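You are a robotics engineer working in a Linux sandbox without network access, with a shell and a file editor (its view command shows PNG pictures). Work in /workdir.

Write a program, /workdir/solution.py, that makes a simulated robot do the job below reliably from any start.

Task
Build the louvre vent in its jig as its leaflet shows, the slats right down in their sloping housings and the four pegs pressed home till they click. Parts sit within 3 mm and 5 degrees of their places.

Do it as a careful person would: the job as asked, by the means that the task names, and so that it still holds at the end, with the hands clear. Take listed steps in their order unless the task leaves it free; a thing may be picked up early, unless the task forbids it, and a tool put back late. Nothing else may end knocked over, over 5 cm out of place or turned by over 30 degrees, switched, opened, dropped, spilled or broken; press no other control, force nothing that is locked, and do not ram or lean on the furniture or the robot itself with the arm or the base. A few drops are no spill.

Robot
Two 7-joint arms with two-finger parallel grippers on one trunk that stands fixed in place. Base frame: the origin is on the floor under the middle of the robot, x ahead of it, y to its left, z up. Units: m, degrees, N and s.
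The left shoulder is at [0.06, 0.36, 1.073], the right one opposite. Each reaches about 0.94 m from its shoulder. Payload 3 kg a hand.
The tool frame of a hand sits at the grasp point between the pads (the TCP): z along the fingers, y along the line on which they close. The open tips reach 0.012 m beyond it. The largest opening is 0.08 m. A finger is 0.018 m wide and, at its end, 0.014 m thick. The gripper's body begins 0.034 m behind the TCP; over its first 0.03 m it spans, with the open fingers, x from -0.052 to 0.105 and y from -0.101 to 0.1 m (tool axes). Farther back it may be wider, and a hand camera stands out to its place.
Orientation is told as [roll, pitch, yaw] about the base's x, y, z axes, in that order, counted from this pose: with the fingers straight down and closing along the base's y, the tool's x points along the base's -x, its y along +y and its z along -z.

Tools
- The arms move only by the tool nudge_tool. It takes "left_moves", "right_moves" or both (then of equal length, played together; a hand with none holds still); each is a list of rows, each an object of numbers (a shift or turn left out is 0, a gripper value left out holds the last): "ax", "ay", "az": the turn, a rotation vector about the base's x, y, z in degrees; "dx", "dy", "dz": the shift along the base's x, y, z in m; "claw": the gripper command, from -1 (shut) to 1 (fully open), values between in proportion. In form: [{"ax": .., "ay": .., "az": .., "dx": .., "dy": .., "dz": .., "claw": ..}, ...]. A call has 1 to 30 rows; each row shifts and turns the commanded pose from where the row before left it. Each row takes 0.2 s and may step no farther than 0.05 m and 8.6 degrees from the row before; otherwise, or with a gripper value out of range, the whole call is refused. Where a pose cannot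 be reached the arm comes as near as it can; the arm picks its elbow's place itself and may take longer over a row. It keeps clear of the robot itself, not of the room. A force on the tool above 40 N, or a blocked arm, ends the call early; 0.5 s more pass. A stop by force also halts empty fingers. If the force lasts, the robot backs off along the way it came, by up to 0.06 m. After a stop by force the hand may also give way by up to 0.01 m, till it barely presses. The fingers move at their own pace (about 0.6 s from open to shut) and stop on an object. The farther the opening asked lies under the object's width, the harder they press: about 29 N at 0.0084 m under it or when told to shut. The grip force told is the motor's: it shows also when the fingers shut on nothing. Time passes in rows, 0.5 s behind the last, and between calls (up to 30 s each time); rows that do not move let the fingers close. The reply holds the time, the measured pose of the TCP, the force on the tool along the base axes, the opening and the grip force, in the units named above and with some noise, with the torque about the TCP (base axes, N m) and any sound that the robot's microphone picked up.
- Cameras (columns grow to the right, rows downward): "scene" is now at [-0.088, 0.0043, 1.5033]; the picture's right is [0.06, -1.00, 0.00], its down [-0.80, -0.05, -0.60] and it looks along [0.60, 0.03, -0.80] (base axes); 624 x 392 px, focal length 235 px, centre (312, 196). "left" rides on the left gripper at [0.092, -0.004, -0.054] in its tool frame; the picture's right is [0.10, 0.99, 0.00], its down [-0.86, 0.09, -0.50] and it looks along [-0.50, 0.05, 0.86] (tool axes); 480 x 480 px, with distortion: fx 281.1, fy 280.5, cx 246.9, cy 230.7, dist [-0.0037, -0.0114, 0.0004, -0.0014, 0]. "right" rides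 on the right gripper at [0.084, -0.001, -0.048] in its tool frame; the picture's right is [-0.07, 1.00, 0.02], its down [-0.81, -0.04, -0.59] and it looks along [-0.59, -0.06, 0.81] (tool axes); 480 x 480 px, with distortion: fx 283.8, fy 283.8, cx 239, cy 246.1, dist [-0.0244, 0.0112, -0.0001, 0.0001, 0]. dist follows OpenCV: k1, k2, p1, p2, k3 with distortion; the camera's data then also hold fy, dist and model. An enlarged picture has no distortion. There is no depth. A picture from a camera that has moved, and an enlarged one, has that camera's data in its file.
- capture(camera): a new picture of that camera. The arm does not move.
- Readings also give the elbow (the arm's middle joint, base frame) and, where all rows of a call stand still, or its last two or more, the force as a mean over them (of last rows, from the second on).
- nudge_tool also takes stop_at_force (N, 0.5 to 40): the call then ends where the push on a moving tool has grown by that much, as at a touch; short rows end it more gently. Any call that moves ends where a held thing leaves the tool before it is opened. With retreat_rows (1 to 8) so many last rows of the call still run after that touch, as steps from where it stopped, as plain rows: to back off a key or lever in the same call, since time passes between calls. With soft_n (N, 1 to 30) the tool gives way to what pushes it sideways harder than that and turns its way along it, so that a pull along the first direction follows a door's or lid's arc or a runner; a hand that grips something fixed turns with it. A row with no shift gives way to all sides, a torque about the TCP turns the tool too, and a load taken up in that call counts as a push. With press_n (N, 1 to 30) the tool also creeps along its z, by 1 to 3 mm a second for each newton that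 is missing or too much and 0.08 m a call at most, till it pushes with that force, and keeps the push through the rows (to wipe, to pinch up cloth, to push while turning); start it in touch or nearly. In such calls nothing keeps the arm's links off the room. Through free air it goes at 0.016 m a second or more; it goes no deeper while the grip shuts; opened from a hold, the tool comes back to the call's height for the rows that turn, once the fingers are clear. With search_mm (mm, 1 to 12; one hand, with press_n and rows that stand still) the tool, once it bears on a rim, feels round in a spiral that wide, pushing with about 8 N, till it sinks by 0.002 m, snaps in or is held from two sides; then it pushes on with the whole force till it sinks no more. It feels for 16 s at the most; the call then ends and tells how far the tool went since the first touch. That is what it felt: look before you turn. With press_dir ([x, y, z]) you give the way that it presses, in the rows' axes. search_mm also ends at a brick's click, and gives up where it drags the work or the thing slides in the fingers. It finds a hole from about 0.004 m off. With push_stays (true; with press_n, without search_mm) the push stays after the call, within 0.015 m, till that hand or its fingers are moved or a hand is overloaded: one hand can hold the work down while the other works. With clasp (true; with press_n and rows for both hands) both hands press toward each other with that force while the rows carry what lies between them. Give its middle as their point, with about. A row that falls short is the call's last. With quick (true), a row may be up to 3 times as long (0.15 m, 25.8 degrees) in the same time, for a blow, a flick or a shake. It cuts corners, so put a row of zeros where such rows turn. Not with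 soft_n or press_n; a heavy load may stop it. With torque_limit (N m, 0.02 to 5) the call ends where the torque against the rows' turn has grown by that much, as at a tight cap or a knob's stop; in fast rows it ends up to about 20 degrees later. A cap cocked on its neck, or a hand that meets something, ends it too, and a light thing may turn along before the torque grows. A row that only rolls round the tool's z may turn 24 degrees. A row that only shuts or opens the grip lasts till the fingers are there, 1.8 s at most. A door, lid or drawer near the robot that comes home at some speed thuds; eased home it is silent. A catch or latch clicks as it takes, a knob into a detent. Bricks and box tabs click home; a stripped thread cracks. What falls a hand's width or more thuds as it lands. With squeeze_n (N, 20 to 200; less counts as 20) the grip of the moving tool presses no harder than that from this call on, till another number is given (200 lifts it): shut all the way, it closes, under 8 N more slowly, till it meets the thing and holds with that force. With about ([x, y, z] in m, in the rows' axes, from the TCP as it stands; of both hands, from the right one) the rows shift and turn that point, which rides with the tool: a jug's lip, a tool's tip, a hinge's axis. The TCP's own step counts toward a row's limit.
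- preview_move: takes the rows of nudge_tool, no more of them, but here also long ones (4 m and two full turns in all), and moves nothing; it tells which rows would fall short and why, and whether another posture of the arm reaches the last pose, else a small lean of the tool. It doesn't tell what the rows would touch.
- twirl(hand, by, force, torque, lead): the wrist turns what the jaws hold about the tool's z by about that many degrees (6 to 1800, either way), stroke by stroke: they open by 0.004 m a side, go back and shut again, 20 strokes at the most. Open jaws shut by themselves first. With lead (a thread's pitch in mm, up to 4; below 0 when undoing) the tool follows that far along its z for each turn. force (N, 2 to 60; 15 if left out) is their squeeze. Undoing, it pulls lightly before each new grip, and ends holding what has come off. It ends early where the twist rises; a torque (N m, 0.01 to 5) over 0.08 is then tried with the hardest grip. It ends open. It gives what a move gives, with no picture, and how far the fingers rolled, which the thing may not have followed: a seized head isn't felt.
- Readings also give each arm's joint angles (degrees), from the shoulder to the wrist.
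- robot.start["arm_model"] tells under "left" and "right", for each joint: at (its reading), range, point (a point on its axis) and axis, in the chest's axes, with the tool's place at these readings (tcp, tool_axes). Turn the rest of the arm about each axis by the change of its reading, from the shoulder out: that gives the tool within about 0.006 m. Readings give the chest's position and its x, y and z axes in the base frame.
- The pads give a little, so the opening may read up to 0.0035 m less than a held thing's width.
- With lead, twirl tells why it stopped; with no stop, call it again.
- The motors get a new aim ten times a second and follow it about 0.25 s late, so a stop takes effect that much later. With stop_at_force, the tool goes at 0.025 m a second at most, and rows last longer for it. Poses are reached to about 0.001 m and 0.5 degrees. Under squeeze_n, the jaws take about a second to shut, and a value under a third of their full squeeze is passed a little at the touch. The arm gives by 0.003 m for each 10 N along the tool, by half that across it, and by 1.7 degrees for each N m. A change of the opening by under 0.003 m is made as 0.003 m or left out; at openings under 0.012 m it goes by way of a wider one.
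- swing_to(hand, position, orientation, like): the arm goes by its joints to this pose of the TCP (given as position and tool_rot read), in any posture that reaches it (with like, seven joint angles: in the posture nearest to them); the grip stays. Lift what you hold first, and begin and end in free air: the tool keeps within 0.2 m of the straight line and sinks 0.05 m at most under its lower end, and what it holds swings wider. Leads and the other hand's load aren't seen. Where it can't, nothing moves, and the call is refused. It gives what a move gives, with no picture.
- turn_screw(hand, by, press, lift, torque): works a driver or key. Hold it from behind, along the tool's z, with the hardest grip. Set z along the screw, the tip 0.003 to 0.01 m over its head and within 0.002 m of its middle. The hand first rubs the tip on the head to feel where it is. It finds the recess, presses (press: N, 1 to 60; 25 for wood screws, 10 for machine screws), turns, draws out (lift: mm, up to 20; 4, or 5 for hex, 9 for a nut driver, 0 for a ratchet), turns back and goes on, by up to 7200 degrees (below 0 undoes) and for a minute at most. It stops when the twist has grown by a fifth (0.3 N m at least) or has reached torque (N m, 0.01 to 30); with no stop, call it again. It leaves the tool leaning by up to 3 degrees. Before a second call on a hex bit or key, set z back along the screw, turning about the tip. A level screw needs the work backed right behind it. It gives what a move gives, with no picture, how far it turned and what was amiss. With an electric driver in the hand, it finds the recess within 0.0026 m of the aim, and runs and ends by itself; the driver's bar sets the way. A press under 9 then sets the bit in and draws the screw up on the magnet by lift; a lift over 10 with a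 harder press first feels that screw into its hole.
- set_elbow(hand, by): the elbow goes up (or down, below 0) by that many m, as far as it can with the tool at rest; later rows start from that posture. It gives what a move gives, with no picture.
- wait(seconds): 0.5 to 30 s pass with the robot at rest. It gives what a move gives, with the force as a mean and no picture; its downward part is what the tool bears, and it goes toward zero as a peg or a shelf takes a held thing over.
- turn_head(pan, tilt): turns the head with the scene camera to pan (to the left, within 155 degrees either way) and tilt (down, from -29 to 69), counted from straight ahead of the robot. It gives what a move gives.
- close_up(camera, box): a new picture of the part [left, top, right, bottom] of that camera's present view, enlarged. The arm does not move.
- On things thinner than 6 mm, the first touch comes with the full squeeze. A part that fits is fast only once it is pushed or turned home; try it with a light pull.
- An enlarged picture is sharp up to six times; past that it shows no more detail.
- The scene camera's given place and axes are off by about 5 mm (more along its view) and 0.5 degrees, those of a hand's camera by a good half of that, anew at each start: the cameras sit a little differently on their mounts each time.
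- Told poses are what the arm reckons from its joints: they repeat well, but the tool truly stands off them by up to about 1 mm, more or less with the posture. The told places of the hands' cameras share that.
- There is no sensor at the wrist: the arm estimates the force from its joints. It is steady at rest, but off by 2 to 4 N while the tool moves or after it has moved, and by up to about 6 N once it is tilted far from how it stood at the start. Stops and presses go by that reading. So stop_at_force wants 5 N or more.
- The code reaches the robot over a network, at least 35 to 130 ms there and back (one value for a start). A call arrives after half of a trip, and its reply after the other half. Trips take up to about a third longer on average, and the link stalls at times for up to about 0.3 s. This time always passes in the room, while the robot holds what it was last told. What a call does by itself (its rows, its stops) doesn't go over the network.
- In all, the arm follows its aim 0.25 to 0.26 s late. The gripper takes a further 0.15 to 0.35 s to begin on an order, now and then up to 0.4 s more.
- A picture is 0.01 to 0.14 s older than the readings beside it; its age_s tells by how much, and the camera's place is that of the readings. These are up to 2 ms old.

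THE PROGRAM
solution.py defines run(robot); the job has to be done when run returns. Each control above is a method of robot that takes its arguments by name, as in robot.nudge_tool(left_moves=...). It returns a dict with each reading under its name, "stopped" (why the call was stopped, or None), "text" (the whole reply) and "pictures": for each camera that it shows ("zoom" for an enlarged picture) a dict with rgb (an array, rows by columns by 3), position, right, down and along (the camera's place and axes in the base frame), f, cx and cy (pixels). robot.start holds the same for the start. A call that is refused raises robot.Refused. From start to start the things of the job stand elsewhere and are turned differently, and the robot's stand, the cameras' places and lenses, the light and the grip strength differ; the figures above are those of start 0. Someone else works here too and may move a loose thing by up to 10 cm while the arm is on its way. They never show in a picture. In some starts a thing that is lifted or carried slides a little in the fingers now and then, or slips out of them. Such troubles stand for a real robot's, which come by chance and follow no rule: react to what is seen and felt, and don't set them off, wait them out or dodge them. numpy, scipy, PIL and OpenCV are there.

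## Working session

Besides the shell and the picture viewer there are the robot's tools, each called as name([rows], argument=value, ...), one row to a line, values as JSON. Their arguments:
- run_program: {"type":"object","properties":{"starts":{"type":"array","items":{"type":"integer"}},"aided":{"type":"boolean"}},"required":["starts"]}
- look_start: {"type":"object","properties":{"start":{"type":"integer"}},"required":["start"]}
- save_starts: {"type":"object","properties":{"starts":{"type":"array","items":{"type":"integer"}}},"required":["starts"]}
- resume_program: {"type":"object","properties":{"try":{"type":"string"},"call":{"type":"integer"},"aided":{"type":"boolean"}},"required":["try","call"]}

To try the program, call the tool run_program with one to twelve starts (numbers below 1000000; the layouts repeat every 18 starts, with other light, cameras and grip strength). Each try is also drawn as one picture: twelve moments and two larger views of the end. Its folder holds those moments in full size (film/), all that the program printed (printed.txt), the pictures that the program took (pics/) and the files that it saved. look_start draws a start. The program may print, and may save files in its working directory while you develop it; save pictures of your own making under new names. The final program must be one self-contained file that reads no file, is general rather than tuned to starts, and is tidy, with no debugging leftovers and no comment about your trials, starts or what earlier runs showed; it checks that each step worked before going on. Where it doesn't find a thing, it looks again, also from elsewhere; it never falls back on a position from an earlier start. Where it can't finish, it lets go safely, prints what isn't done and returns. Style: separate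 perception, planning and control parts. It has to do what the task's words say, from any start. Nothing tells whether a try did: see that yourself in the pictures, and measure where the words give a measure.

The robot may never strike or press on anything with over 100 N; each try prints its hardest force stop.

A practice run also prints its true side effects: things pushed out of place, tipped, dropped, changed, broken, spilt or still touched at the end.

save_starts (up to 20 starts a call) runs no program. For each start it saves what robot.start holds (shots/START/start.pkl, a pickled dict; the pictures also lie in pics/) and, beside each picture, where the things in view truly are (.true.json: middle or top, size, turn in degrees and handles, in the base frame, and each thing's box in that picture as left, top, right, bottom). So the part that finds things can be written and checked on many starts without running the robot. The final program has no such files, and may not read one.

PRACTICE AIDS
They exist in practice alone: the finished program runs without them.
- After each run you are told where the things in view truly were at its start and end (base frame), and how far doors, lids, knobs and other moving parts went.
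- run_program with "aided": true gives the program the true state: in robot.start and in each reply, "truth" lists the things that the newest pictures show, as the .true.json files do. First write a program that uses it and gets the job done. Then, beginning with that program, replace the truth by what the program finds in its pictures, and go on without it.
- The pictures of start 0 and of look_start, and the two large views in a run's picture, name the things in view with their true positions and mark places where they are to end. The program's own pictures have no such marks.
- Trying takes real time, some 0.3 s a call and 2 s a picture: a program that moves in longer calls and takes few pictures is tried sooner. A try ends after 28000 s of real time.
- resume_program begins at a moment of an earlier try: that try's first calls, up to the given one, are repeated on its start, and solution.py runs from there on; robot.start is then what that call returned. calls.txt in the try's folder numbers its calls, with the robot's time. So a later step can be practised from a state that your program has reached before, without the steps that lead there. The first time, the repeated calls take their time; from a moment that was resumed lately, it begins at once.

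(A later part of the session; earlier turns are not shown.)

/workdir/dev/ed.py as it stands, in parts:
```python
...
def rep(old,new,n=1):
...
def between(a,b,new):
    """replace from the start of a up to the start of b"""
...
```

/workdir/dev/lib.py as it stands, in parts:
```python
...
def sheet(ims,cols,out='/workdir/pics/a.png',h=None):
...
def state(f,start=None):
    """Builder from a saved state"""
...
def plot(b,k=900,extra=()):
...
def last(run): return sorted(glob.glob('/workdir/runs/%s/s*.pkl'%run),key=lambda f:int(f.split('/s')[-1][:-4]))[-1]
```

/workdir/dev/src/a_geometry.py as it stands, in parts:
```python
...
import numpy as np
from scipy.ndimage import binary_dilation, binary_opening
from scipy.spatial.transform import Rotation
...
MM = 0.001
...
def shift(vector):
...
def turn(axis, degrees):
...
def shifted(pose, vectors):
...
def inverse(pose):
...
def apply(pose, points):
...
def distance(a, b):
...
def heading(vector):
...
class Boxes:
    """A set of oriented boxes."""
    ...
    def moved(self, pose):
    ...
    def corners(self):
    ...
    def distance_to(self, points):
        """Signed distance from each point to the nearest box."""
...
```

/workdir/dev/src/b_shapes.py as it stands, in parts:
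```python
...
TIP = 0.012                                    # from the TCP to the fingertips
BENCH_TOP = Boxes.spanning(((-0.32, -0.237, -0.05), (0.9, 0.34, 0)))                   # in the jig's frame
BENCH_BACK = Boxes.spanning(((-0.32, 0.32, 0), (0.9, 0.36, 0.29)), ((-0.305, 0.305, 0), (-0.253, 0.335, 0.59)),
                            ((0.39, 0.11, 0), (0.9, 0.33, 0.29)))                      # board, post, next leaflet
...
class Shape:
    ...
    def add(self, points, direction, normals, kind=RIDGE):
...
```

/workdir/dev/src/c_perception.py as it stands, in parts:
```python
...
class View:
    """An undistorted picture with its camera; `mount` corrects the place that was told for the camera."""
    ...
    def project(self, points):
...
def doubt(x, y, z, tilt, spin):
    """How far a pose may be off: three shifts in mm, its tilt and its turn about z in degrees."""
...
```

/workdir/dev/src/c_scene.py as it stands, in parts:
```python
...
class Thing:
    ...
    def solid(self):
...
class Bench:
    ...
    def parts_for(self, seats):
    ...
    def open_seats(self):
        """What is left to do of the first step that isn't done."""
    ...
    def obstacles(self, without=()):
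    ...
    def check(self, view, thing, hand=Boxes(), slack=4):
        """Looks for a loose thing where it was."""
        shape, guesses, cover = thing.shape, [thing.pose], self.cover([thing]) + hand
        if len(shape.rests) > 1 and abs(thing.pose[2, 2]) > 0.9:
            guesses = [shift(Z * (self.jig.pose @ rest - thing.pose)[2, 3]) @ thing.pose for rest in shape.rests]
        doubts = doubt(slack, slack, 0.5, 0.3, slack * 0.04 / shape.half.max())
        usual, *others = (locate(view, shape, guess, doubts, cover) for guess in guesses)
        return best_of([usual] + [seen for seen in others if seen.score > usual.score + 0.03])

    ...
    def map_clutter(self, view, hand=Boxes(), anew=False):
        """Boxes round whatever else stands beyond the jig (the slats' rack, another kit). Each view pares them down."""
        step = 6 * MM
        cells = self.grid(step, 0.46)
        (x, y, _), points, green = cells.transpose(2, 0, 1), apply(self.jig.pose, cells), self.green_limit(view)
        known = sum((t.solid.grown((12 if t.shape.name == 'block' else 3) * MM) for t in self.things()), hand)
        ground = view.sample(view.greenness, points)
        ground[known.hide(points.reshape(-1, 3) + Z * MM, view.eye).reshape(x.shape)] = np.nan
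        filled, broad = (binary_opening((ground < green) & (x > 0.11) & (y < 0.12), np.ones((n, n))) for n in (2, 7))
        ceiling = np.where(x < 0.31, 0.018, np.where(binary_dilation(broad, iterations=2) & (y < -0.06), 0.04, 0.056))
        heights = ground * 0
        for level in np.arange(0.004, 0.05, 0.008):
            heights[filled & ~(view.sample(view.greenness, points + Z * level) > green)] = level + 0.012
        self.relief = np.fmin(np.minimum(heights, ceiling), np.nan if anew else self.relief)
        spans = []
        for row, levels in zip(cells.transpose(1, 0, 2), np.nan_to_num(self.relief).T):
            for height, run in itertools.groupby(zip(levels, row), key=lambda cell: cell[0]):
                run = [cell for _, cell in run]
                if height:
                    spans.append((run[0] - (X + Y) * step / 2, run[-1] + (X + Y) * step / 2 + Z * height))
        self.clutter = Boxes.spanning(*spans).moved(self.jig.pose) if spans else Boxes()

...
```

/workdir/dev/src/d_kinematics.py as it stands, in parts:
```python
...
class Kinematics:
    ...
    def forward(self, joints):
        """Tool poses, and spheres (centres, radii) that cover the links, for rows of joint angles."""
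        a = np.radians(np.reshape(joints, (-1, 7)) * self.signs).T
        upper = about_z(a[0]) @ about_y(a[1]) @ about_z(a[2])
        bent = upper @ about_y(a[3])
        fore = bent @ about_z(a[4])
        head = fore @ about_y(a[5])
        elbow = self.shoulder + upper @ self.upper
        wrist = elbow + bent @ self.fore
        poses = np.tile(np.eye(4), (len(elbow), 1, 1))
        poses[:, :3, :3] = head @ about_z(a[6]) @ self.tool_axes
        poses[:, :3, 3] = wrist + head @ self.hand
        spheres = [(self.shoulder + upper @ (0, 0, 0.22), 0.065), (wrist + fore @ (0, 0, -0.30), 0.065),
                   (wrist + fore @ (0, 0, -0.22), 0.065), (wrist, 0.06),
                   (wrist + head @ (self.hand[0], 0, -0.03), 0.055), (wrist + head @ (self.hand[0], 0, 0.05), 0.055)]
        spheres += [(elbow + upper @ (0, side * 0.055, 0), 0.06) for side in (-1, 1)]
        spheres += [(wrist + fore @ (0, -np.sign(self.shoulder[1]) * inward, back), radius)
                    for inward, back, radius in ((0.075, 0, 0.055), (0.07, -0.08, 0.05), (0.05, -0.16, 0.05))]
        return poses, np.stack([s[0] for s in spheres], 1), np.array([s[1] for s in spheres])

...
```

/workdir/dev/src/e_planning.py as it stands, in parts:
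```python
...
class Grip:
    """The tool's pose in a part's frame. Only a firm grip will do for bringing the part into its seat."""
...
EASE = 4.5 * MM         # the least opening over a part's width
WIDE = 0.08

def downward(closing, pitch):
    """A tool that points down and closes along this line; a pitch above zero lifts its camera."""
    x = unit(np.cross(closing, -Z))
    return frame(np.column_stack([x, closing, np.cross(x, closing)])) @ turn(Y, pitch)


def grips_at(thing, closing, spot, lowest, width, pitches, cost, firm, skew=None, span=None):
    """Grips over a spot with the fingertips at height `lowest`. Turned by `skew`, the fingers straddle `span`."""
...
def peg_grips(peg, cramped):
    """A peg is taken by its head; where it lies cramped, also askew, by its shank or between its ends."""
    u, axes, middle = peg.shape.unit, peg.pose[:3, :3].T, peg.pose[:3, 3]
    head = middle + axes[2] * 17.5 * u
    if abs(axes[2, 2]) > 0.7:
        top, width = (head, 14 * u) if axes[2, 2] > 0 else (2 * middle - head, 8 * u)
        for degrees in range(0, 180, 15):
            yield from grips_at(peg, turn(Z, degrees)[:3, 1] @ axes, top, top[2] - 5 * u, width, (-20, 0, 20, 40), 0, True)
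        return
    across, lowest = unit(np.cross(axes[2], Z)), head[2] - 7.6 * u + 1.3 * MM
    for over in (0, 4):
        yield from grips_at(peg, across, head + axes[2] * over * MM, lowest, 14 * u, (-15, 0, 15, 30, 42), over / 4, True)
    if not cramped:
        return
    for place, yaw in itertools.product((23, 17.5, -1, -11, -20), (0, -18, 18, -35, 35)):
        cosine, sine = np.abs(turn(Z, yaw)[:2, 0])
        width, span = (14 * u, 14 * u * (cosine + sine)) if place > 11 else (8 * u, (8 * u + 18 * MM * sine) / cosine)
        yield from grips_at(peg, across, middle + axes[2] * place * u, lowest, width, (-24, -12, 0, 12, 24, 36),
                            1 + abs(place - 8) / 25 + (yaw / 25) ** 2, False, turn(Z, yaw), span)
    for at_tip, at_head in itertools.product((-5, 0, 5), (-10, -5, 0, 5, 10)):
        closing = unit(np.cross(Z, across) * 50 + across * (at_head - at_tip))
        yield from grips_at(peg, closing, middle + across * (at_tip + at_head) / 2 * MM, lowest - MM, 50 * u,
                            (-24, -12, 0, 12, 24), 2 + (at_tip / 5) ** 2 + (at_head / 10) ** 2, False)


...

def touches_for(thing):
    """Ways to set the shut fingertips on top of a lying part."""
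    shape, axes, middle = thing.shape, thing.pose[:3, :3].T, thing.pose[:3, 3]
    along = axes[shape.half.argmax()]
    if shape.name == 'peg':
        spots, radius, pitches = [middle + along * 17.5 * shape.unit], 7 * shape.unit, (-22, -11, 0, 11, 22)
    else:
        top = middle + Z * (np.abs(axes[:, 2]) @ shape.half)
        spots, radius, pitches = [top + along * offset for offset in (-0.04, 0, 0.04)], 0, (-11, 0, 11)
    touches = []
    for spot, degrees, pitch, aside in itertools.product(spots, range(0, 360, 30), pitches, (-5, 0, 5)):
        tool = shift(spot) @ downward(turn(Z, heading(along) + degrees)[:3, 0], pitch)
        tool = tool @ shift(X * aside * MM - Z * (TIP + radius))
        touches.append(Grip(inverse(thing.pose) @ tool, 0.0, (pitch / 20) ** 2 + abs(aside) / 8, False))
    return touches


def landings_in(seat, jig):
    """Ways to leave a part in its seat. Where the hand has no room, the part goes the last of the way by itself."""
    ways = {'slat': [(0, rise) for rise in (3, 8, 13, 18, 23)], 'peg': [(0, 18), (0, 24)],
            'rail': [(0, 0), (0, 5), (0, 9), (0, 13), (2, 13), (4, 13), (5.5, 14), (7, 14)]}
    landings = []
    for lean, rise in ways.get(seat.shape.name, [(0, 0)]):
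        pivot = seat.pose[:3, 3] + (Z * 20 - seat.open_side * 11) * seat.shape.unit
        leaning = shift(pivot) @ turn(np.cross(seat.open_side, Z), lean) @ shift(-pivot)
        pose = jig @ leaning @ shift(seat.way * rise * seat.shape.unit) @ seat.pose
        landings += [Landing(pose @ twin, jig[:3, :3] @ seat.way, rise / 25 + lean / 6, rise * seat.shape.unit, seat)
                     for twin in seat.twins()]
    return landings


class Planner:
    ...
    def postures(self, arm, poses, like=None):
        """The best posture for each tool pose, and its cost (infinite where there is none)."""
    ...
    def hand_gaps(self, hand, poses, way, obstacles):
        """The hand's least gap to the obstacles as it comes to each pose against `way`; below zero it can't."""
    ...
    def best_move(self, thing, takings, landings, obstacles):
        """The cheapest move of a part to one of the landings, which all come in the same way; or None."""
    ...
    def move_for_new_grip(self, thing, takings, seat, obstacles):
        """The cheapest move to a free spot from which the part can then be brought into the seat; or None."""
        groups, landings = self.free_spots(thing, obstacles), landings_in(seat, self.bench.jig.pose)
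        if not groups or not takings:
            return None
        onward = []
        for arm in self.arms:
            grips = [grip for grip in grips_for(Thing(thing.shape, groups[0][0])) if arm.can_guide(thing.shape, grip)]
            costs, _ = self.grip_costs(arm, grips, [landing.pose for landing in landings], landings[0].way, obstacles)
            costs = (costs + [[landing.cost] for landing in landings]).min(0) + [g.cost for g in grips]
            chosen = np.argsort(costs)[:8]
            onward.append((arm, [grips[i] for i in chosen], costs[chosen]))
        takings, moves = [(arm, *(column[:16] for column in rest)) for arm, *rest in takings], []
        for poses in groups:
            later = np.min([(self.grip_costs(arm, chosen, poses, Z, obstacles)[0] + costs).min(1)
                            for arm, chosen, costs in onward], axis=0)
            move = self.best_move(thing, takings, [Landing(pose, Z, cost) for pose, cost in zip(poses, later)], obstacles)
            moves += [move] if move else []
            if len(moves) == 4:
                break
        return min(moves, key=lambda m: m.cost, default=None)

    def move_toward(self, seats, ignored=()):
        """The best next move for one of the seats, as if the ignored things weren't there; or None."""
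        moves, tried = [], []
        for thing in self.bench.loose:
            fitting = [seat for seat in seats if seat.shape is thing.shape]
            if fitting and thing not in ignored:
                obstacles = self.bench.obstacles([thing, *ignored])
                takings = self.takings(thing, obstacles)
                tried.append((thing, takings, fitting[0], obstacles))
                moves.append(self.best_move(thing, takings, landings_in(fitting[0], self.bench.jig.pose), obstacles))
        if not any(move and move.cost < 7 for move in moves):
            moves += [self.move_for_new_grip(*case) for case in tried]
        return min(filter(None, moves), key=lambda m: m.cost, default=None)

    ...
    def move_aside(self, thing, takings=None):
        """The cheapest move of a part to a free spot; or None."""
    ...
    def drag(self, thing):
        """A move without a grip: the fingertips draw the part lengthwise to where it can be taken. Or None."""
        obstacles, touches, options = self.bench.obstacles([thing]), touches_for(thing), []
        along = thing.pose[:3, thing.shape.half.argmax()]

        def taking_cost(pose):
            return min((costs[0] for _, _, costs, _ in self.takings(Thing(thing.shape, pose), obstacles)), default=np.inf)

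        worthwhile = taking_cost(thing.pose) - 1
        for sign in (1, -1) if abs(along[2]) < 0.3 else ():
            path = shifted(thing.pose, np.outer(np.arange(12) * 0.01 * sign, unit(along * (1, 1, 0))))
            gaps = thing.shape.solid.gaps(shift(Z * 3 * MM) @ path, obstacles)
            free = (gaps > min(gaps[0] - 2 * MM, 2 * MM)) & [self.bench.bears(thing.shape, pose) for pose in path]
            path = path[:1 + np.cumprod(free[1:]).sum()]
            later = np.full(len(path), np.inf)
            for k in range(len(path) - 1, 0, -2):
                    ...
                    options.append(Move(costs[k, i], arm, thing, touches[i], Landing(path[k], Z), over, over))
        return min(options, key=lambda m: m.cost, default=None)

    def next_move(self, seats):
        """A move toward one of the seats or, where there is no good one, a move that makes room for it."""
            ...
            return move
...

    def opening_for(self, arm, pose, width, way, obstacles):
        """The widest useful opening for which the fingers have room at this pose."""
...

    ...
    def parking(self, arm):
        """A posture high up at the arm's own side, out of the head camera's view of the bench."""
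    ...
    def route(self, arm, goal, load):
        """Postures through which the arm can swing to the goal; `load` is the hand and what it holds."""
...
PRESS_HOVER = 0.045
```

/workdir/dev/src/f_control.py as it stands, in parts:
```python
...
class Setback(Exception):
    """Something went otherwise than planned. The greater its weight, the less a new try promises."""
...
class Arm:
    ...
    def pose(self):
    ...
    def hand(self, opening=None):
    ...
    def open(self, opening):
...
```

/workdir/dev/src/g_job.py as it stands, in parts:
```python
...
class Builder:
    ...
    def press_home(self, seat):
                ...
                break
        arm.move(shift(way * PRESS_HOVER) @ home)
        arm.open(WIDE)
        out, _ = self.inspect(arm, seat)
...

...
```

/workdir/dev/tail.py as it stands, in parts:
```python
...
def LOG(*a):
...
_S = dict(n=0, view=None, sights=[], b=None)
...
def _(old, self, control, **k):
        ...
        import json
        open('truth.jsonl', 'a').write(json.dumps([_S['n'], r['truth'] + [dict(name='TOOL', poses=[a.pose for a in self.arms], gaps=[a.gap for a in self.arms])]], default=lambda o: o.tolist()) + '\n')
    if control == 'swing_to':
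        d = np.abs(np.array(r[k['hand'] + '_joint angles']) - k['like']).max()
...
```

View /workdir/runs/022_start5/film.png

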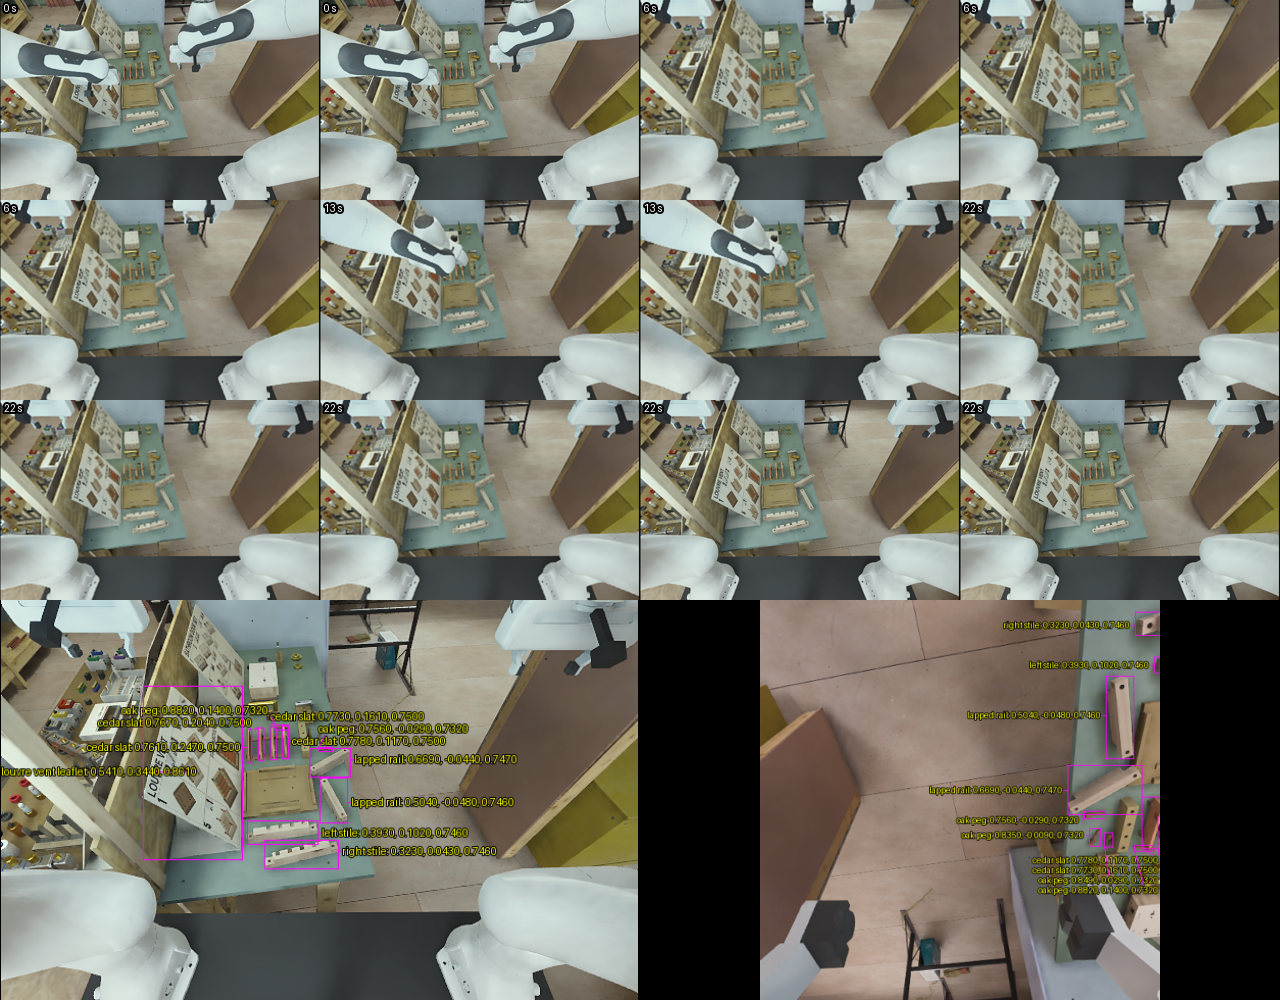

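```bash
cd /workdir; cat > solution.py <<'E'
def run(robot):
    rise = [{'dy': -0.015, 'dx': 0.02}] * 11
    robot.nudge_tool(left_moves=rise)
    robot.set_elbow(hand='left', by=-0.2)
    for pan, tilt in ((45, 15), (25, -10)):
        robot.turn_head(pan=pan, tilt=tilt)
        robot.capture(camera='scene')
E
```

```text
(no output)
```

run_program(starts=[1], aided=true)

```text
start 1: the program ran to its end; ended at 7 s after 6 calls; force stops 0; side effects: none; picture: runs/023_start1/film.png
truly, at the start (base frame, m): left stile middle [0.62, -0.001, 0.736], turned -99.0 degrees; lapped rail middle [0.444, -0.05, 0.736], turned -18.0 degrees; right stile middle [0.298, 0.12, 0.736], turned 7.0 degrees; lapped rail middle [0.364, 0.121, 0.736], turned -84.0 degrees; cedar slat middle [0.787, 0.155, 0.74], turned 9.0 degrees; cedar slat middle [0.781, 0.199, 0.74], turned 9.0 degrees; cedar slat middle [0.774, 0.243, 0.74], turned 9.0 degrees; cedar slat middle [0.767, 0.287, 0.74], turned 9.0 degrees; oak peg middle [0.703, 0.035, 0.722], turned -23.0 degrees; oak peg middle [0.711, 0.104, 0.722], turned -70.0 degrees; oak peg middle [0.847, 0.063, 0.722], turned 31.0 degrees; oak peg middle [0.873, 0.132, 0.722], turned 125.0 degrees; louvre vent leaflet middle [0.536, 0.376, 0.85], turned 9.0 degrees; manifold leaflet middle [0.502, 0.596, 0.85], turned -171.0 degrees
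truly, at the end (base frame, m): left stile middle [0.62, -0.001, 0.736], turned -99.0 degrees; lapped rail middle [0.444, -0.05, 0.736], turned -18.0 degrees; lapped rail middle [0.364, 0.121, 0.736], turned -84.0 degrees; cedar slat middle [0.787, 0.155, 0.74], turned 9.0 degrees; cedar slat middle [0.781, 0.199, 0.74], turned 9.0 degrees; cedar slat middle [0.774, 0.243, 0.74], turned 9.0 degrees; cedar slat middle [0.767, 0.287, 0.74], turned 9.0 degrees; oak peg middle [0.703, 0.035, 0.722], turned -23.0 degrees; oak peg middle [0.711, 0.104, 0.722], turned -70.0 degrees; oak peg middle [0.847, 0.063, 0.722], turned 31.0 degrees; oak peg middle [0.873, 0.132, 0.722], turned 125.0 degrees; louvre vent leaflet middle [0.536, 0.376, 0.85], turned 9.0 degrees; brass thumbturn middle [0.895, 0.282, 0.735], turned 16.0 degrees
```

```bash
cd /workdir; ls runs/023_start1/pics/*.png; dev/R <<'E'
b=state(last('022_start1'));B=b.bench
fs=sorted(glob.glob('../runs/023_start1/pics/*scene.png'));ims=[]
def wire(v,bx,im,k=1):
    for c in bx.corners():
        for i,j in itertools.combinations(range(8),2):
            if bin(i^j).count('1')==1:
                P=np.linspace(c[i],c[j],20);P=P[((P-v.eye)@v.pose[:3,2])>.03]
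                if len(P)>1: cv2.polylines(im,[(v.project(P)*k).astype(np.int32)],False,(0,255,255))
for f in fs[-2:]:
    p=pic(f);v=View(p);im=p['rgb'][...,::-1].copy();wire(v,BENCH_BACK[:2].moved(B.jig.pose),im);ims.append(im)
sheet(ims,2)
E
```

```text
runs/023_start1/pics/000_left.png
runs/023_start1/pics/000_right.png
runs/023_start1/pics/000_scene.png
runs/023_start1/pics/005_scene.png
runs/023_start1/pics/007_scene.png
```

View /workdir/pics/a.png

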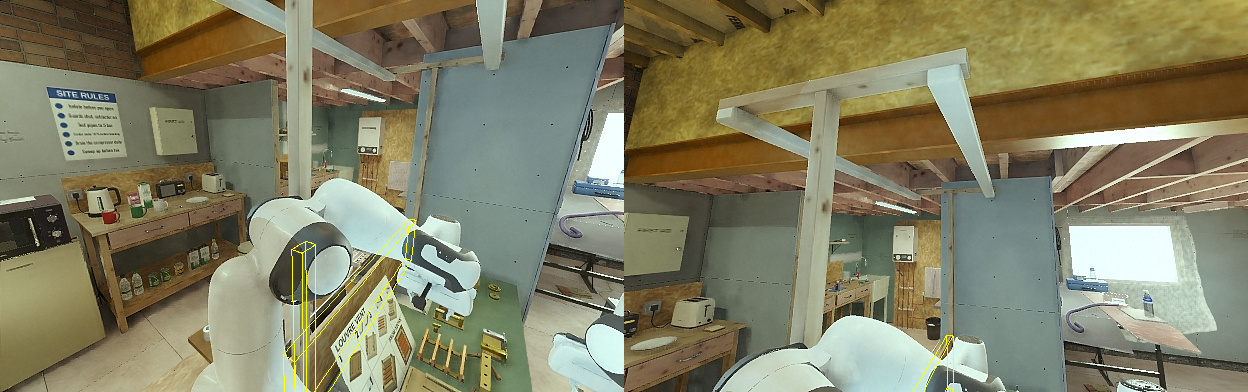

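```bash
cd /workdir/dev; python3 - <<'E'
from ed import *
rep("(-0.253, 0.335, 0.59))","(-0.253, 0.345, 1.1))")
import json
for l in open('/workdir/runs/023_start1/truth.jsonl') if 0 else []: pass
E
./R <<'E'
b=state(last('022_start1'));B=b.bench;P=b.planner;arm=b.arms[0]
for j in ([14,0,-2,109,-2,70,-55],[12,1,-2,108,-2,71,-52]):
    _,c,r=arm.kinematics.forward(np.array(j));print(((BENCH_BACK[1:2].moved(B.jig.pose).distance_to(c)-r)*1000).round(), apply(inverse(B.jig.pose),c[0])[1])
fs=sorted(glob.glob('../runs/023_start1/pics/*scene.png'));ims=[]
def wire(v,bx,im,k=1):
    for c in bx.corners():
        for i,j in itertools.combinations(range(8),2):
            if bin(i^j).count('1')==1:
                P=np.linspace(c[i],c[j],20);P=P[((P-v.eye)@v.pose[:3,2])>.03]
                if len(P)>1: cv2.polylines(im,[((v.project(P)+.5)*k).astype(np.int32)],False,(0,255,255))
for f,(x0,x1) in zip(fs,((0,260),(200,400),(100,300))):
    p=pic(f);v=View(p,b.rig.head_mount);im=cv2.resize(p['rgb'][...,::-1],None,fx=1.5,fy=1.5);wire(v,BENCH_BACK[:2].moved(B.jig.pose),im,1.5);ims.append(im[:,int(x0*1.5):int(x1*1.5)])
cv2.imwrite('../pics/a.png',np.hstack(ims))
S={}
for f in glob.glob('../runs/*/truth.jsonl'):
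    for l in open(f):
        if 'brass' in l or 'steel' in l or 'latch' in l:
            for u in json.loads(l)[1]:
                if 'size' in u: S.setdefault(u['name'],set()).add((tuple(u['size']),round(u['foot_top_z'][1]-.718,3)))
for k,v in S.items():
    if not any(w in k for w in('stile','rail','slat','peg','leaflet')): print(k,list(v)[:6])
E
```

```text
[[105.  31.  61. 237. 325. 326.  95.  11. 275. 217. 150.]] [-0.296  0.209  0.723]
[[102.  27.  57. 236. 326. 325.  90.   7. 273. 214. 146.]] [-0.289  0.213  0.722]
brass bathroom bolt [((0.061, 0.083, 0.024), 0.037), ((0.056, 0.076, 0.026), 0.033), ((0.055, 0.074, 0.024), 0.031), ((0.054, 0.073, 0.025), 0.036), ((0.056, 0.075, 0.026), 0.029), ((0.06, 0.082, 0.025), 0.03)]
brass thumbturn [((0.019, 0.034, 0.041), 0.042), ((0.018, 0.031, 0.039), 0.042), ((0.018, 0.032, 0.039), 0.037), ((0.018, 0.033, 0.041), 0.041), ((0.019, 0.034, 0.042), 0.039), ((0.019, 0.033, 0.041), 0.036)]
brass lever [((0.019, 0.113, 0.043), 0.054), ((0.02, 0.123, 0.047), 0.052), ((0.019, 0.118, 0.046), 0.046), ((0.02, 0.119, 0.046), 0.049), ((0.019, 0.119, 0.046), 0.05), ((0.019, 0.113, 0.044), 0.049)]
silver tubular latch [((0.054, 0.081, 0.024), 0.031), ((0.054, 0.08, 0.024), 0.027), ((0.058, 0.087, 0.023), 0.029), ((0.057, 0.085, 0.025), 0.036), ((0.061, 0.09, 0.027), 0.04), ((0.054, 0.081, 0.023), 0.031)]
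```

View /workdir/pics/a.png

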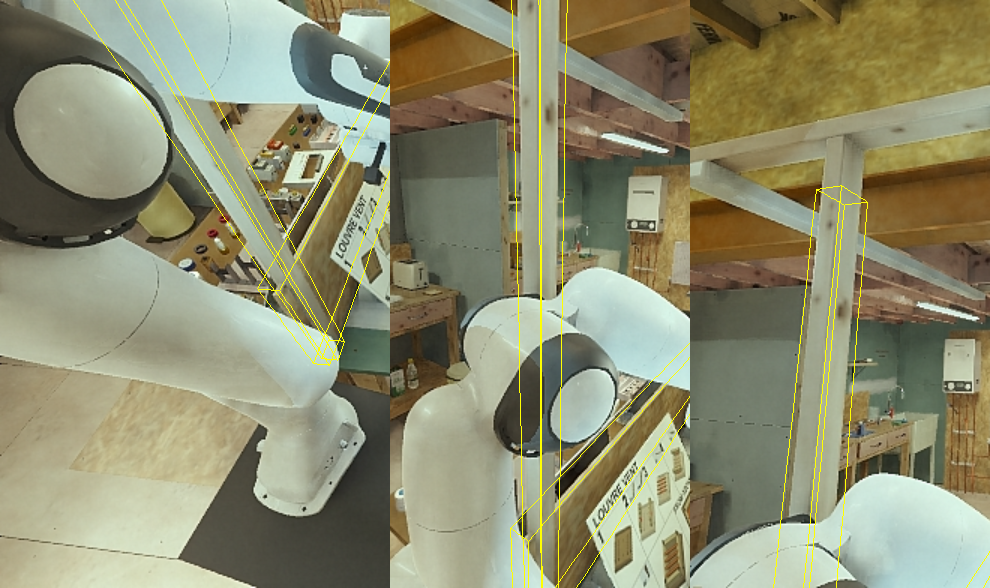

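```bash
cd /workdir/dev; python3 - <<'E'
from ed import *
between("        filled, broad = (","        heights = ground * 0","""        filled = binary_opening((ground < green) & (x > 0.11) & (y < 0.12), np.ones((2, 2)))
        ceiling = np.where(x < 0.31, 0.018, np.where(x < 0.38, 0.042, 0.056))
""")
rep("binary_dilation, binary_opening","binary_opening")
rep("""        spheres += [(elbow + upper @ (0, side * 0.055, 0), 0.06) for side in (-1, 1)]
""","""        spheres += [(elbow + upper @ (0, side * 0.055, 0), 0.064) for side in (-1, 1)]
        spheres += [((centre + spheres[1][0]) / 2, 0.064) for centre, _ in spheres[-2:]]
""")
E
./R <<'E'
b=state(last('022_start1'));B=b.bench;P=b.planner;arm=b.arms[0]
print(arm.kinematics.upper,arm.kinematics.fore)
for j,J in (([14,0,-2,109,-2,70,-55],B.jig.pose),([12,1,-2,108,-2,71,-52],B.jig.pose),([28,-3,-3,144,-5,16,-169],shift((.561,.129,.726))@turn(Z,7.3))):
    _,c,r=arm.kinematics.forward(np.array(j));print(((BENCH_BACK[1:2].moved(J).distance_to(c)-r)*1000).round())
E
./L 3 'SETB|F |heard|wipe|PLAN.*peg|PLAN.*\] -> \[' | grep -v sight; ./L 6 'SETB|   #|wipe|PLAN.*peg|PLAN.*\] -> \[|take ' | tail -32
```

```text
[0.082 0.    0.316] [-0.083 -0.     0.384]
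[[105.  31.  61. 237. 325. 326.  91.   7.  51.  -4. 275. 217. 150.]]
[[102.  27.  57. 236. 326. 325.  86.   3.  45.  -9. 273. 214. 146.]]
[[107.  44.  71. 173. 242. 270. 101.  13.  60.   5. 222. 190. 147.]]
/workdir/runs/022_start3
   #98 nudge_tool row 1 (left hand): F changed by as much as was asked; the c []
   #101 nudge_tool row 3 (left hand): F changed by as much as was asked; the c []
   #102 nudge_tool row 4 (left hand): F changed by as much as was asked; the c []
   #107 nudge_tool row 2 (left hand): F changed by as much as was asked; the c []
   #110 nudge_tool row 3 (left hand): F changed by as much as was asked; the c []
   #111 nudge_tool row 3 (left hand): F changed by as much as was asked; the c []
   #120 nudge_tool row 5 (left hand): F changed by as much as was asked; the c []
   #236 nudge_tool row 5 (left hand): F changed by as much as was asked; the c []
#236 SETBACK the fingers met something on their way to the slat
#405 PLAN 2s left peg [0.15 -0.15] -> [-0.19 -0.03] cost 4.4 grip [-8 1 1] w50 s0 tilts [12 12] rise 0
   #420 nudge_tool row 7 (left hand): F changed by as much as was asked; the c []
#422 PLAN 1s left peg [-0.19 -0.03] -> back right peg cost 2.13 grip [-8 0 20] w14 s0 tilts [42 42] rise 18
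   #456 ['heard: snap']
#460 PLAN 2s left peg [0.12 -0.05] -> [-0.19 -0.03] cost 6.54 grip [-8 3 1] w50 s0 tilts [12 12] rise 0
   #467 nudge_tool row 6 (left hand): F changed by as much as was asked; the c []
#477 PLAN 1s right peg [-0.19 -0.03] -> back left peg cost 2.49 grip [-8 0 20] w14 s0 tilts [42 43] rise 18
   #513 ['heard: snap']
#517 PLAN 1s left peg [0.26 -0.18] -> [-0.19 -0.1] cost 6.39 grip [-10 0 -20] w8 s18 tilts [12 13] rise 0
#534 PLAN 1s left peg [-0.19 -0.1] -> front right peg cost 1.7 grip [-8 0 20] w14 s0 tilts [30 54] rise 24
   #569 ['heard: snap']
#576 PLAN 5s left peg [0.29 -0.06] -> [-0.24 -0.1] cost 10.98 grip [-11 0 -2] w8 s35 tilts [36 36] rise 0
   #591 nudge_tool row 6 (left hand): F changed by as much as was asked; the c []
#593 PLAN 0s right peg [-0.24 -0.1] -> front left peg cost 1.95 grip [-8 0 20] w14 s0 tilts [30 55] rise 18
   #628 ['heard: snap']
#249 PLAN 1s left slat [0.22 0.1] -> [-0.19 -0.03] cost 5.84 grip [-55 0 17] w8 s0 tilts [12 12] rise 0
   #259 nudge_tool row 3 (left hand): the held thing left the tool; the comman []
 #259 take 0.78 [0.5 -0.6 0.4 0 0 -0.1] gap 0
#259 SETBACK the slat did not come up freely
#268 PLAN 1s left slat [0.22 0.1] -> [-0.19 -0.03] cost 7.31 grip [-55 0 21] w8 s0 tilts [12 12] rise 0
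 #279 take 0.79 [0.3 -0.4 0.5 0 0 -0.1] gap 7.3
 #297 take 0.92 [0.5 0.4 -0.6 0.1 -0.1 0.1] gap 7.5
 #338 take 0.88 [-0.4 -0.3 0.4 0 0.1 -0.1] gap 21.8
 #373 take 0.92 [0.1 -0.5 0.1 0 0.2 0] gap 21.8
#406 PLAN 1s right peg [0.25 -0.19] -> back right peg cost 3.02 grip [-8 0 20] w14 s0 tilts [30 54] rise 24
 #415 take 0.93 [-0.3 0.5 -1.1 -0.4 0 0] gap 23.9
#415 SETBACK the fingers did not get the peg
#423 PLAN 1s right peg [0.23 -0.21] -> back right peg cost 3.06 grip [-8 0 20] w14 s0 tilts [30 54] rise 24
 #433 take 0.93 [0.1 0.4 -0.9 -0.3 0 0] gap 13.3
   #457 ['heard: snap']
#461 PLAN 1s right peg [0.22 -0.15] -> back left peg cost 2.68 grip [-8 0 21] w14 s0 tilts [42 42] rise 18
 #472 take 0.94 [-0.2 0.7 -0.5 0 0 0] gap 13
   #499 ['heard: snap']
#503 PLAN 1s right peg [0.28 -0.14] -> [-0.19 -0.03] cost 6.89 grip [-12 0 -21] w8 s18 tilts [24 24] rise 0
 #512 take 0.93 [-0.1 0.1 0.3 -0.8 -0.1 0.1] gap 28.1
#512 SETBACK the fingers did not get the peg
#520 PLAN 5s left peg [0.17 -0.07] -> [0.13 -0.06] cost 4.26 grip [-19 5 19] w0 s0 tilts [0 0] rise 0
   #526 nudge_tool row 9 (left hand): F changed by as much as was asked; the c []
 #527 wipe [-38.26 11.66 0] [-35.7 11.8 -0.2] [7.9 -0.7 7.2]
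#528 PLAN 1s left peg [0.13 -0.06] -> [-0.19 -0.1] cost 3.7 grip [-9 0 0] w8 s0 tilts [12 11] rise 0
 #538 take 0.93 [0.1 -0.2 3.5 -0.9 -0.1 0.1] gap 7
   #544 nudge_tool row 6 (left hand): F changed by as much as was asked; the c []
#546 PLAN 0s right peg [-0.19 -0.1] -> front right peg cost 1.87 grip [-8 0 20] w14 s0 tilts [30 55] rise 18
 #557 take 0.92 [0.3 -0.5 -0.2 0 0 0] gap 13
   #581 ['heard: snap']
#588 SETBACK there is no way to bring a part to the front left peg
#598 SETBACK there is no way to bring a part to the front left peg
```

```bash
cd /workdir/dev; for s in 3 6; do grep -B3 -A2 -E "40 N|above|too |limit" ../runs/022_start$s/log.txt | cut -c1-150; done; ./L 3 | awk '/#8[0-9] PLAN/,/#12[0-9] inspect/' | head -30; grep pressed ../runs/022_start[346]/log.txt | cut -d: -f2 | tr -d '\n'; ./R <<'E'
b=state(last('022_start6'));cv2.imwrite('../pics/a.png',plot(b,k=1600)[330:,600:])
E
```

```text
 #232 sight [81, 82] [75] drift [0.1, 0.7, -0.1] at [0.1, -0.1, 22.9, 0.3, 0.2, -0.1] F [0.0, -1.0, 2.0]
 #235 sight [88, 89] [74] drift [0.3, 0.7, 0.0] at [0.1, 0.1, 0.6, -0.2, 0.1, -0.2] F [0.0, -1.0, 1.0]
 #241 inspect slat 2 [76, 91] out 0.88 [0.2, -0.1, 0.2, 0.2, 0.6, -0.1]
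   #246 nudge_tool row 2 (left hand): F passed its limit at 40 N (the readings []
 #249 inspect slat 2 [72, 90] out 0.85 [0.2, -0.1, -0.2, 0.3, 0.5, -0.1]
slat 2 felt -0.5 seen 0.9
#81 PLAN 0s left right stile [-0.27 0.07] -> right stile cost 1.79 grip [0 -11 12] w22 s0 tilts [0 0] rise 0
 #90 take 0.94 [0.4 0.6 -0.1 0.1 0 0] gap 22.1
   #91 swing_to was refused: it found no way there; nothing moved
 #96 sight [89 90 90] [87] drift [0.2 -0.5 -0.2] at [-0.4 0.1 49.9 0 -0.1 0.2] F [-1 0 -2]
   #98 nudge_tool row 1 (left hand): F changed by as much as was asked; the c []
 #100 sight [41 44 90] [77] slid [-0.3 0.1 -0.3 0 -7.6 -0.1] drift [0.2 -0.1 0] at [1.3 -2.2 17.1 -7.6 0.3 -0.3] F [-1 -1 1]
   #101 nudge_tool row 3 (left hand): F changed by as much as was asked; the c []
   #102 nudge_tool row 4 (left hand): F changed by as much as was asked; the c []
 #104 sight [45 93] [74] slid [0.1 -0.1 0 0.1 -5.9 -0.1] drift [0.3 0 0] at [1.1 -2.3 15.3 -8.6 0.4 0.3] F [-4 -2 0]
   #107 nudge_tool row 2 (left hand): F changed by as much as was asked; the c []
 #109 sight [36 44 93] [74] slid [-0.7 0 -0.8 -0.1 -8.8 0.1] drift [0.1 -0.3 0.3] at [0.6 -1.6 15 -8.5 0.1 0.2] F [0 -1 0]
   #110 nudge_tool row 3 (left hand): F changed by as much as was asked; the c []
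   #111 nudge_tool row 3 (left hand): F changed by as much as was asked; the c []
 #113 sight [36 92] [75] slid [-0.1 0 -0.1 0 -6.9 0] drift [0.1 -0.1 0.1] at [0.4 -3.1 15 -8.8 0 0] F [-1 -2 0]
 #118 sight [93 93 93] [78] drift [0.2 -0.3 0.2] at [0.5 0.2 14.1 -0.1 0.3 0] F [-1 -3 1]
   #120 nudge_tool row 5 (left hand): F changed by as much as was asked; the c []
 #122 sight [91 91] [74] drift [0.3 -0.1 0.1] at [0.9 -0.3 7.9 0 -0.2 -0.1] F [-2 0 2]
 #127 sight [91 91 91] [78] drift [0.3 -0.3 0] at [1.4 -0.1 13.8 0 -0.2 0] F [-1 -2 0]
 #131 sight [91 91] [74] drift [0.1 -0.2 0] at [0.2 0.1 0.2 -0.1 -0.2 0] F [0 -1 1]
 #138 inspect right stile [74 89] out 0.36 [0.1 0 0.3 0 -0.2 0]
 #146 inspect right stile [75 88] out 0.34 [0.2 0 0.2 0 -0.3 0]
right stile felt 0.2 seen 0.3
#146 PLAN 3s left slat [0.22 -0.04] -> slat 4 cost 0.62 grip [0 0 16] w8 s0 tilts [0 40] rise 8
 #155 take 0.75 [-0.2 -0.6 0 0 -0.4 0.1] gap 7.3
 #159 sight [87 88 89] [79] drift [0.3 0 0.1] at [-0.1 0.1 60.7 -0.2 0.3 0] F [0 -2 2]
 #163 level slid [-0.1 -0.1 1.2 0 0.4 0] gap 7.3
 #166 sight [88 88] [80] slid [0.1 0.2 -0.8 0 0 0] drift [0.2 0.4 0] at [0.6 0.9 41.2 0.3 -0.3 -0.2] F [0 -1 0]
 #170 sight [84 85] [77] drift [0.5 0.2 0.1] at [-0.3 -0.4 22 -0.2 -0.1 0.3] F [1 -1 1]
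 #173 sight [83 86] [72] drift [0.2 0.5 0] at [0.2 0.3 0.3 -0.4 -0.2 -0.2] F [-2 0 1]
 #179 inspect slat 4 [78 89] out 0.94 [-0.1 -0.1 -0.4 0.2 -0.4 -0.1]
  pressed 11.79 [-0.9, 0.0, 11.6] 0  pressed 1.19 [-10.1, -1.8, 31.4] 1  pressed 8.11 [-3.8, -2.1, 12.4] 0  pressed 0.31 [-7.2, -3.0, 27.8] 1  pressed 7.14 [-3.4, -0.4, 11.6] 0  pressed 1.84 [-7.5, 0.1, 29.4] 1  pressed 7.58 [-1.9, -1.8, 13.3] 0  pressed 0.98 [-5.6, -7.3, 30.0] 1  pressed 10.21 [-1.3, 1.9, 13.1] 0  pressed 0.81 [-7.8, 5.2, 30.6] 1  pressed 13.13 [-1.0, 1.1, 16.1] 0  pressed 0.03 [-5.9, 4.4, 30.0] 1  pressed 6.36 [-2.8, -1.8, 13.0] 0  pressed 1.46 [-7.3, -5.5, 30.3] 1  pressed 3.35 [-1.8, -2.1, 11.7] 0  pressed 0.45 [-7.7, -8.4, 31.1] 1  pressed 13.23 [0.1, 3.0, 18.9] 0  pressed -0.37 [-7.9, 5.0, 30.9] 1  pressed 15.15 [-0.4, 0.4, 17.4] 0  pressed 1.65 [-7.0, -8.2, 30.0] 1  pressed 7.82 [-3.3, 1.7, 12.8] 0  pressed 0.82 [-8.5, -2.3, 30.8] 1
```

View /workdir/pics/a.png

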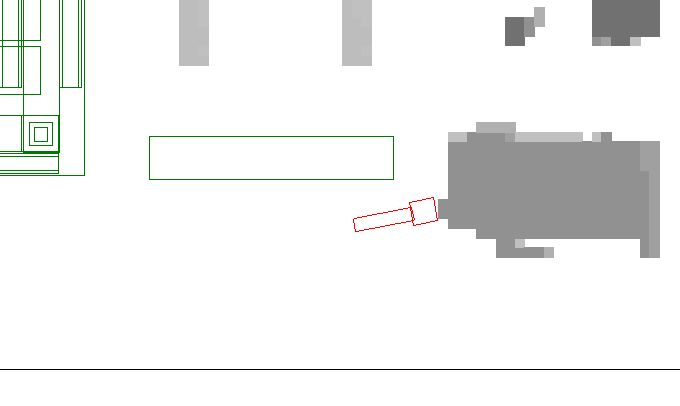

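```bash
cd /workdir/dev; sed -n '241,250p' ../runs/022_start6/calls.txt | tr '\n' ';'; echo; ./L 3 | awk '/#22[0-9] PLAN/,/#25[0-9] take/' | head; ./T 3 slat 222 250 | cut -c1-150; ./R <<'E'
b=state(last('022_start6'));B=b.bench;P=b.planner;t=B.loose[0];ob=B.obstacles([t]);G=touches_for(t)
poses=np.array([t.pose@g.pose for g in G])
for arm in b.arms:
    gaps=P.hand_gaps(arm.hand(EASE),poses,Z,ob);c,_=P.postures(arm,poses);print(arm.side,(gaps>0).sum(),np.isfinite(c).sum(),np.sort(gaps[np.isfinite(c)])[-4:])
for s,n0,n1 in ((6,241,249),):
  for l in open('../runs/022_start%d/truth.jsonl'%s):
    n,T=json.loads(l)
    if n0<=n<=n1: print(n,((inverse(B.jig.pose)@np.array(T[-1]['poses'][0]))[:3,3]*1000).round(1),T[-1]['gaps'][0])
E
```

```text
241 329.4 s close_up;242 331.6 s nudge_tool;243 333.7 s nudge_tool;244 335.6 s nudge_tool;245 337.1 s nudge_tool;246 337.9 s nudge_tool;247 339.2 s nudge_tool;248 340.4 s wait;249 340.4 s close_up;250 342.2 s swing_to;
#228 PLAN 2s left slat [0.22 0.08] -> slat 2 cost 3.95 grip [-22 0 16] w8 s0 tilts [0 40] rise 8
   #236 nudge_tool row 5 (left hand): F changed by as much as was asked; the c []
 #236 take 0.76 [0.1 -0.6 -0.1 -0.1 -0.1 0] gap 12.8
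#236 SETBACK the fingers met something on their way to the slat
#242 take_in 0s missing {}
#242 PLAN 2s left slat [0.22 0.08] -> slat 2 cost 4.51 grip [-22 0 16] w8 s0 tilts [0 40] rise 8
 #252 take 0.78 [0.2 -0.4 -0.4 0 -0.2 0] gap 7.3

left 15 0 []
right 17 0 []
241 [ -0.1 -65.9  93.7] 0.0796
242 [ -0.1 -65.9  93.7] 0.0
243 [ -0.9 -39.8  64.1] 0.0
244 [  0.8 -36.   59.6] 0.0
245 [  0.8 -36.2  59. ] 0.0
246 [  0.5 -36.3  59.2] 0.0
247 [  0.5 -36.2  59.2] 0.0801
248 [  0.5 -36.2  59.2] 0.0801
249 [  0.5 -36.2  59.2] 0.0801
```

```bash
cd /workdir/dev; python3 - <<'E'
from ed import *
between("def touches_for(thing):","def landings_in(",'''def touches_for(thing):
    """Ways to set the shut fingertips on top of a lying part: flat, or leaning and with their lower edge."""
    shape, axes, middle = thing.shape, thing.pose[:3, :3].T, thing.pose[:3, 3]
    along, touches = axes[shape.half.argmax()], []
    spots = [middle + Z * (np.abs(axes[:, 2]) @ shape.half) + along * offset for offset in (-0.04, 0, 0.04)]
    if shape.name == 'peg':
        spots = [middle + (along * 17.5 + Z * 7) * shape.unit]
    for spot, degrees, pitch, aside in itertools.product(spots, range(0, 360, 30), range(-24, 49, 12), (-1, 0, 1)):
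        tool = shift(spot) @ downward(turn(Z, heading(along) + degrees)[:3, 0], pitch)
        contact = (-np.sign(tool[2, 0]) * 9, aside * 7, 0) if pitch else (aside * 5, 0, 0)
        tool = tool @ shift(-np.multiply(contact, MM) - Z * TIP)
        touches.append(Grip(inverse(thing.pose) @ tool, 0.0, (pitch / 40) ** 2 + abs(aside) / 2, False))
    return touches


''')
rep("itertools.product((23, 17.5, -1, -11, -20), (0, -18, 18, -35, 35))","itertools.product((23, 17.5, -1, -11), (0, -16, 16, -32, 32))")
rep("""        yield from grips_at(peg, across, middle + axes[2] * place * u, lowest, width, (-24, -12, 0, 12, 24, 36),
                            1 + abs(place - 8) / 25 + (yaw / 25) ** 2, False, turn(Z, yaw), span)""",
"""        yield from grips_at(peg, across, middle + axes[2] * place * u, lowest - 0.7 * MM, width, range(-24, 37, 12),
                            1 + abs(place - 15) / 20 + (yaw / 20) ** 2, False, turn(Z, yaw), span)""")
between("        if len(shape.rests) > 1 and abs(thing.pose[2, 2])","        doubts = doubt(slack","""        drops = [(self.jig.pose @ rest - thing.pose)[2, 3] for rest in shape.rests]
        if np.abs(drops).min() < 2.5 * MM:
            guesses = [shift(Z * drop) @ thing.pose for drop in drops]
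""")
between("    def move_toward(self","        if not any(move and move.cost < 7",'''    def is_clear(self, seat, without):
        """Whether no loose part lies in the way into the seat."""
        path = self.bench.jig.pose @ shifted(seat.pose, np.outer(np.arange(6) * 0.01, seat.way))
        loose = sum((thing.solid for thing in self.bench.loose if thing not in without), Boxes())
        return seat.shape.solid.gaps(path, loose).min() > 3.5 * MM

    def move_toward(self, seats, ignored=()):
        """The best next move for one of the seats, as if the ignored things weren't there; or None."""
        moves, tried = [], []
        for thing in self.bench.loose:
            fitting = [seat for seat in seats if seat.shape is thing.shape and self.is_clear(seat, [thing, *ignored])]
            if fitting and thing not in ignored:
                obstacles = self.bench.obstacles([thing, *ignored])
                takings = self.takings(thing, obstacles)
                tried.append((thing, takings, fitting[0], obstacles))
                moves.append(self.best_move(thing, takings, landings_in(fitting[0], self.bench.jig.pose), obstacles))
''')
between("    def next_move(self","    def opening_for(",'''    def make_room(self, seats, bound):
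        """A move that clears another part off, if the seats can then be served for less than `bound`; or None."""
        wanted = self.bench.parts_for(seats)
        places = [t.pose for t in wanted] + [self.bench.jig.pose @ seat.pose for seat in seats]
        for thing in sorted(self.bench.loose, key=lambda t: min(distance(t.pose, place) for place in places))[:8]:
            then = thing not in wanted and self.move_toward(seats, [thing])
            aside = then and then.cost < bound and (self.move_aside(thing) or self.drag(thing))
            if aside:
                return aside
        return None

    def next_move(self, seats):
        """A move toward one of the seats or, where there is no good one, a move that makes way for it; or None."""
        move = self.move_toward(seats)
        if not move:
            return self.make_room(seats, np.inf) or cheapest(map(self.drag, self.bench.parts_for(seats)))
        return (move.cost > 10 and self.make_room(seats, move.cost - 3)) or (move.cost > 6 and self.drag(move.thing)) or move

''')
rep("min(filter(None, moves), key=lambda m: m.cost, default=None)","cheapest(moves)",2)
rep("min(moves, key=lambda m: m.cost, default=None)","cheapest(moves)")
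rep("min(options, key=lambda m: m.cost, default=None)","cheapest(options)")
rep('''def downward(closing, pitch):''','''def cheapest(moves):
    return min(filter(None, moves), key=lambda move: move.cost, default=None)


def downward(closing, pitch):''')
rep("""        arm.move(shift(way * PRESS_HOVER) @ home)
        arm.open(WIDE)""","""        if not arm.move(shift(way * PRESS_HOVER) @ home):
            raise Setback(f'the hand did not come away from the {seat.name}')
        arm.open(WIDE)""")
rep("""    if control == 'swing_to':""","""    if _S['b'] and control in ('swing_to', 'nudge_tool'):
        a = self.arms[0]; _, c, rad = a.kinematics.forward(a.joints); g = (BENCH_BACK[1:2].moved(_S['b'].jig.pose).distance_to(c) - rad).min()
        if g < .008 and g < _S.get('g', 1) - .002: LOG('   #%d POST' % _S['n'], control, round(g * 1000), 'from', round(_S.get('g', 1) * 1000))
        _S['g'] = g
    if r['stopped'] and ('limit' in r['stopped'] or 'blocked' in r['stopped']): LOG('   #%d HARD' % _S['n'], r['stopped'][:200])
    if control == 'swing_to':""")
rep("gaps=[a.gap for a in self.arms])","gaps=[a.gap for a in self.arms], joints=[a.joints for a in self.arms])")
E
./R <<'E'
b=state(last('022_start6'));B=b.bench;P=b.planner;t=B.loose[0];m=P.next_move(B.open_seats());print(m and (m.cost,(inverse(B.jig.pose)@m.landing.pose)[:3,3]))
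b=state('../runs/022_start3/s081.pkl');B=b.bench;P=b.planner;t0=time.time();m=P.next_move(B.open_seats());print(time.time()-t0,m and (m.thing.shape.name,m.arm.side,m.cost,(inverse(B.jig.pose)@m.landing.pose)[:3,3]))
b=state('../runs/022_start1/s047.pkl');B=b.bench;P=b.planner;t0=time.time();m=P.next_move(B.open_seats());print(time.time()-t0,m and (m.thing.shape.name,m.arm.side,m.cost,m.over_part));print(b.arms[0].parking,P.parking(b.arms[0]));print(P.route(m.arm,m.over_part,m.arm.hand()))
E
```

```text
None
7.487128257751465 None
0.18773508071899414 ('left stile', 'left', np.float64(0.637180563518221), array([  32.085,   39.648,    0.786,   99.507,   -0.816,   40.861, -156.   ]))
[  3.969 -17.751  -5.394 112.773  -1.652  84.908  -1.   ] [-25.362 -29.703  16.916 121.802   8.298  86.858 -11.   ]
[array([  32.085,   39.648,    0.786,   99.507,   -0.816,   40.861, -156.   ])]
```

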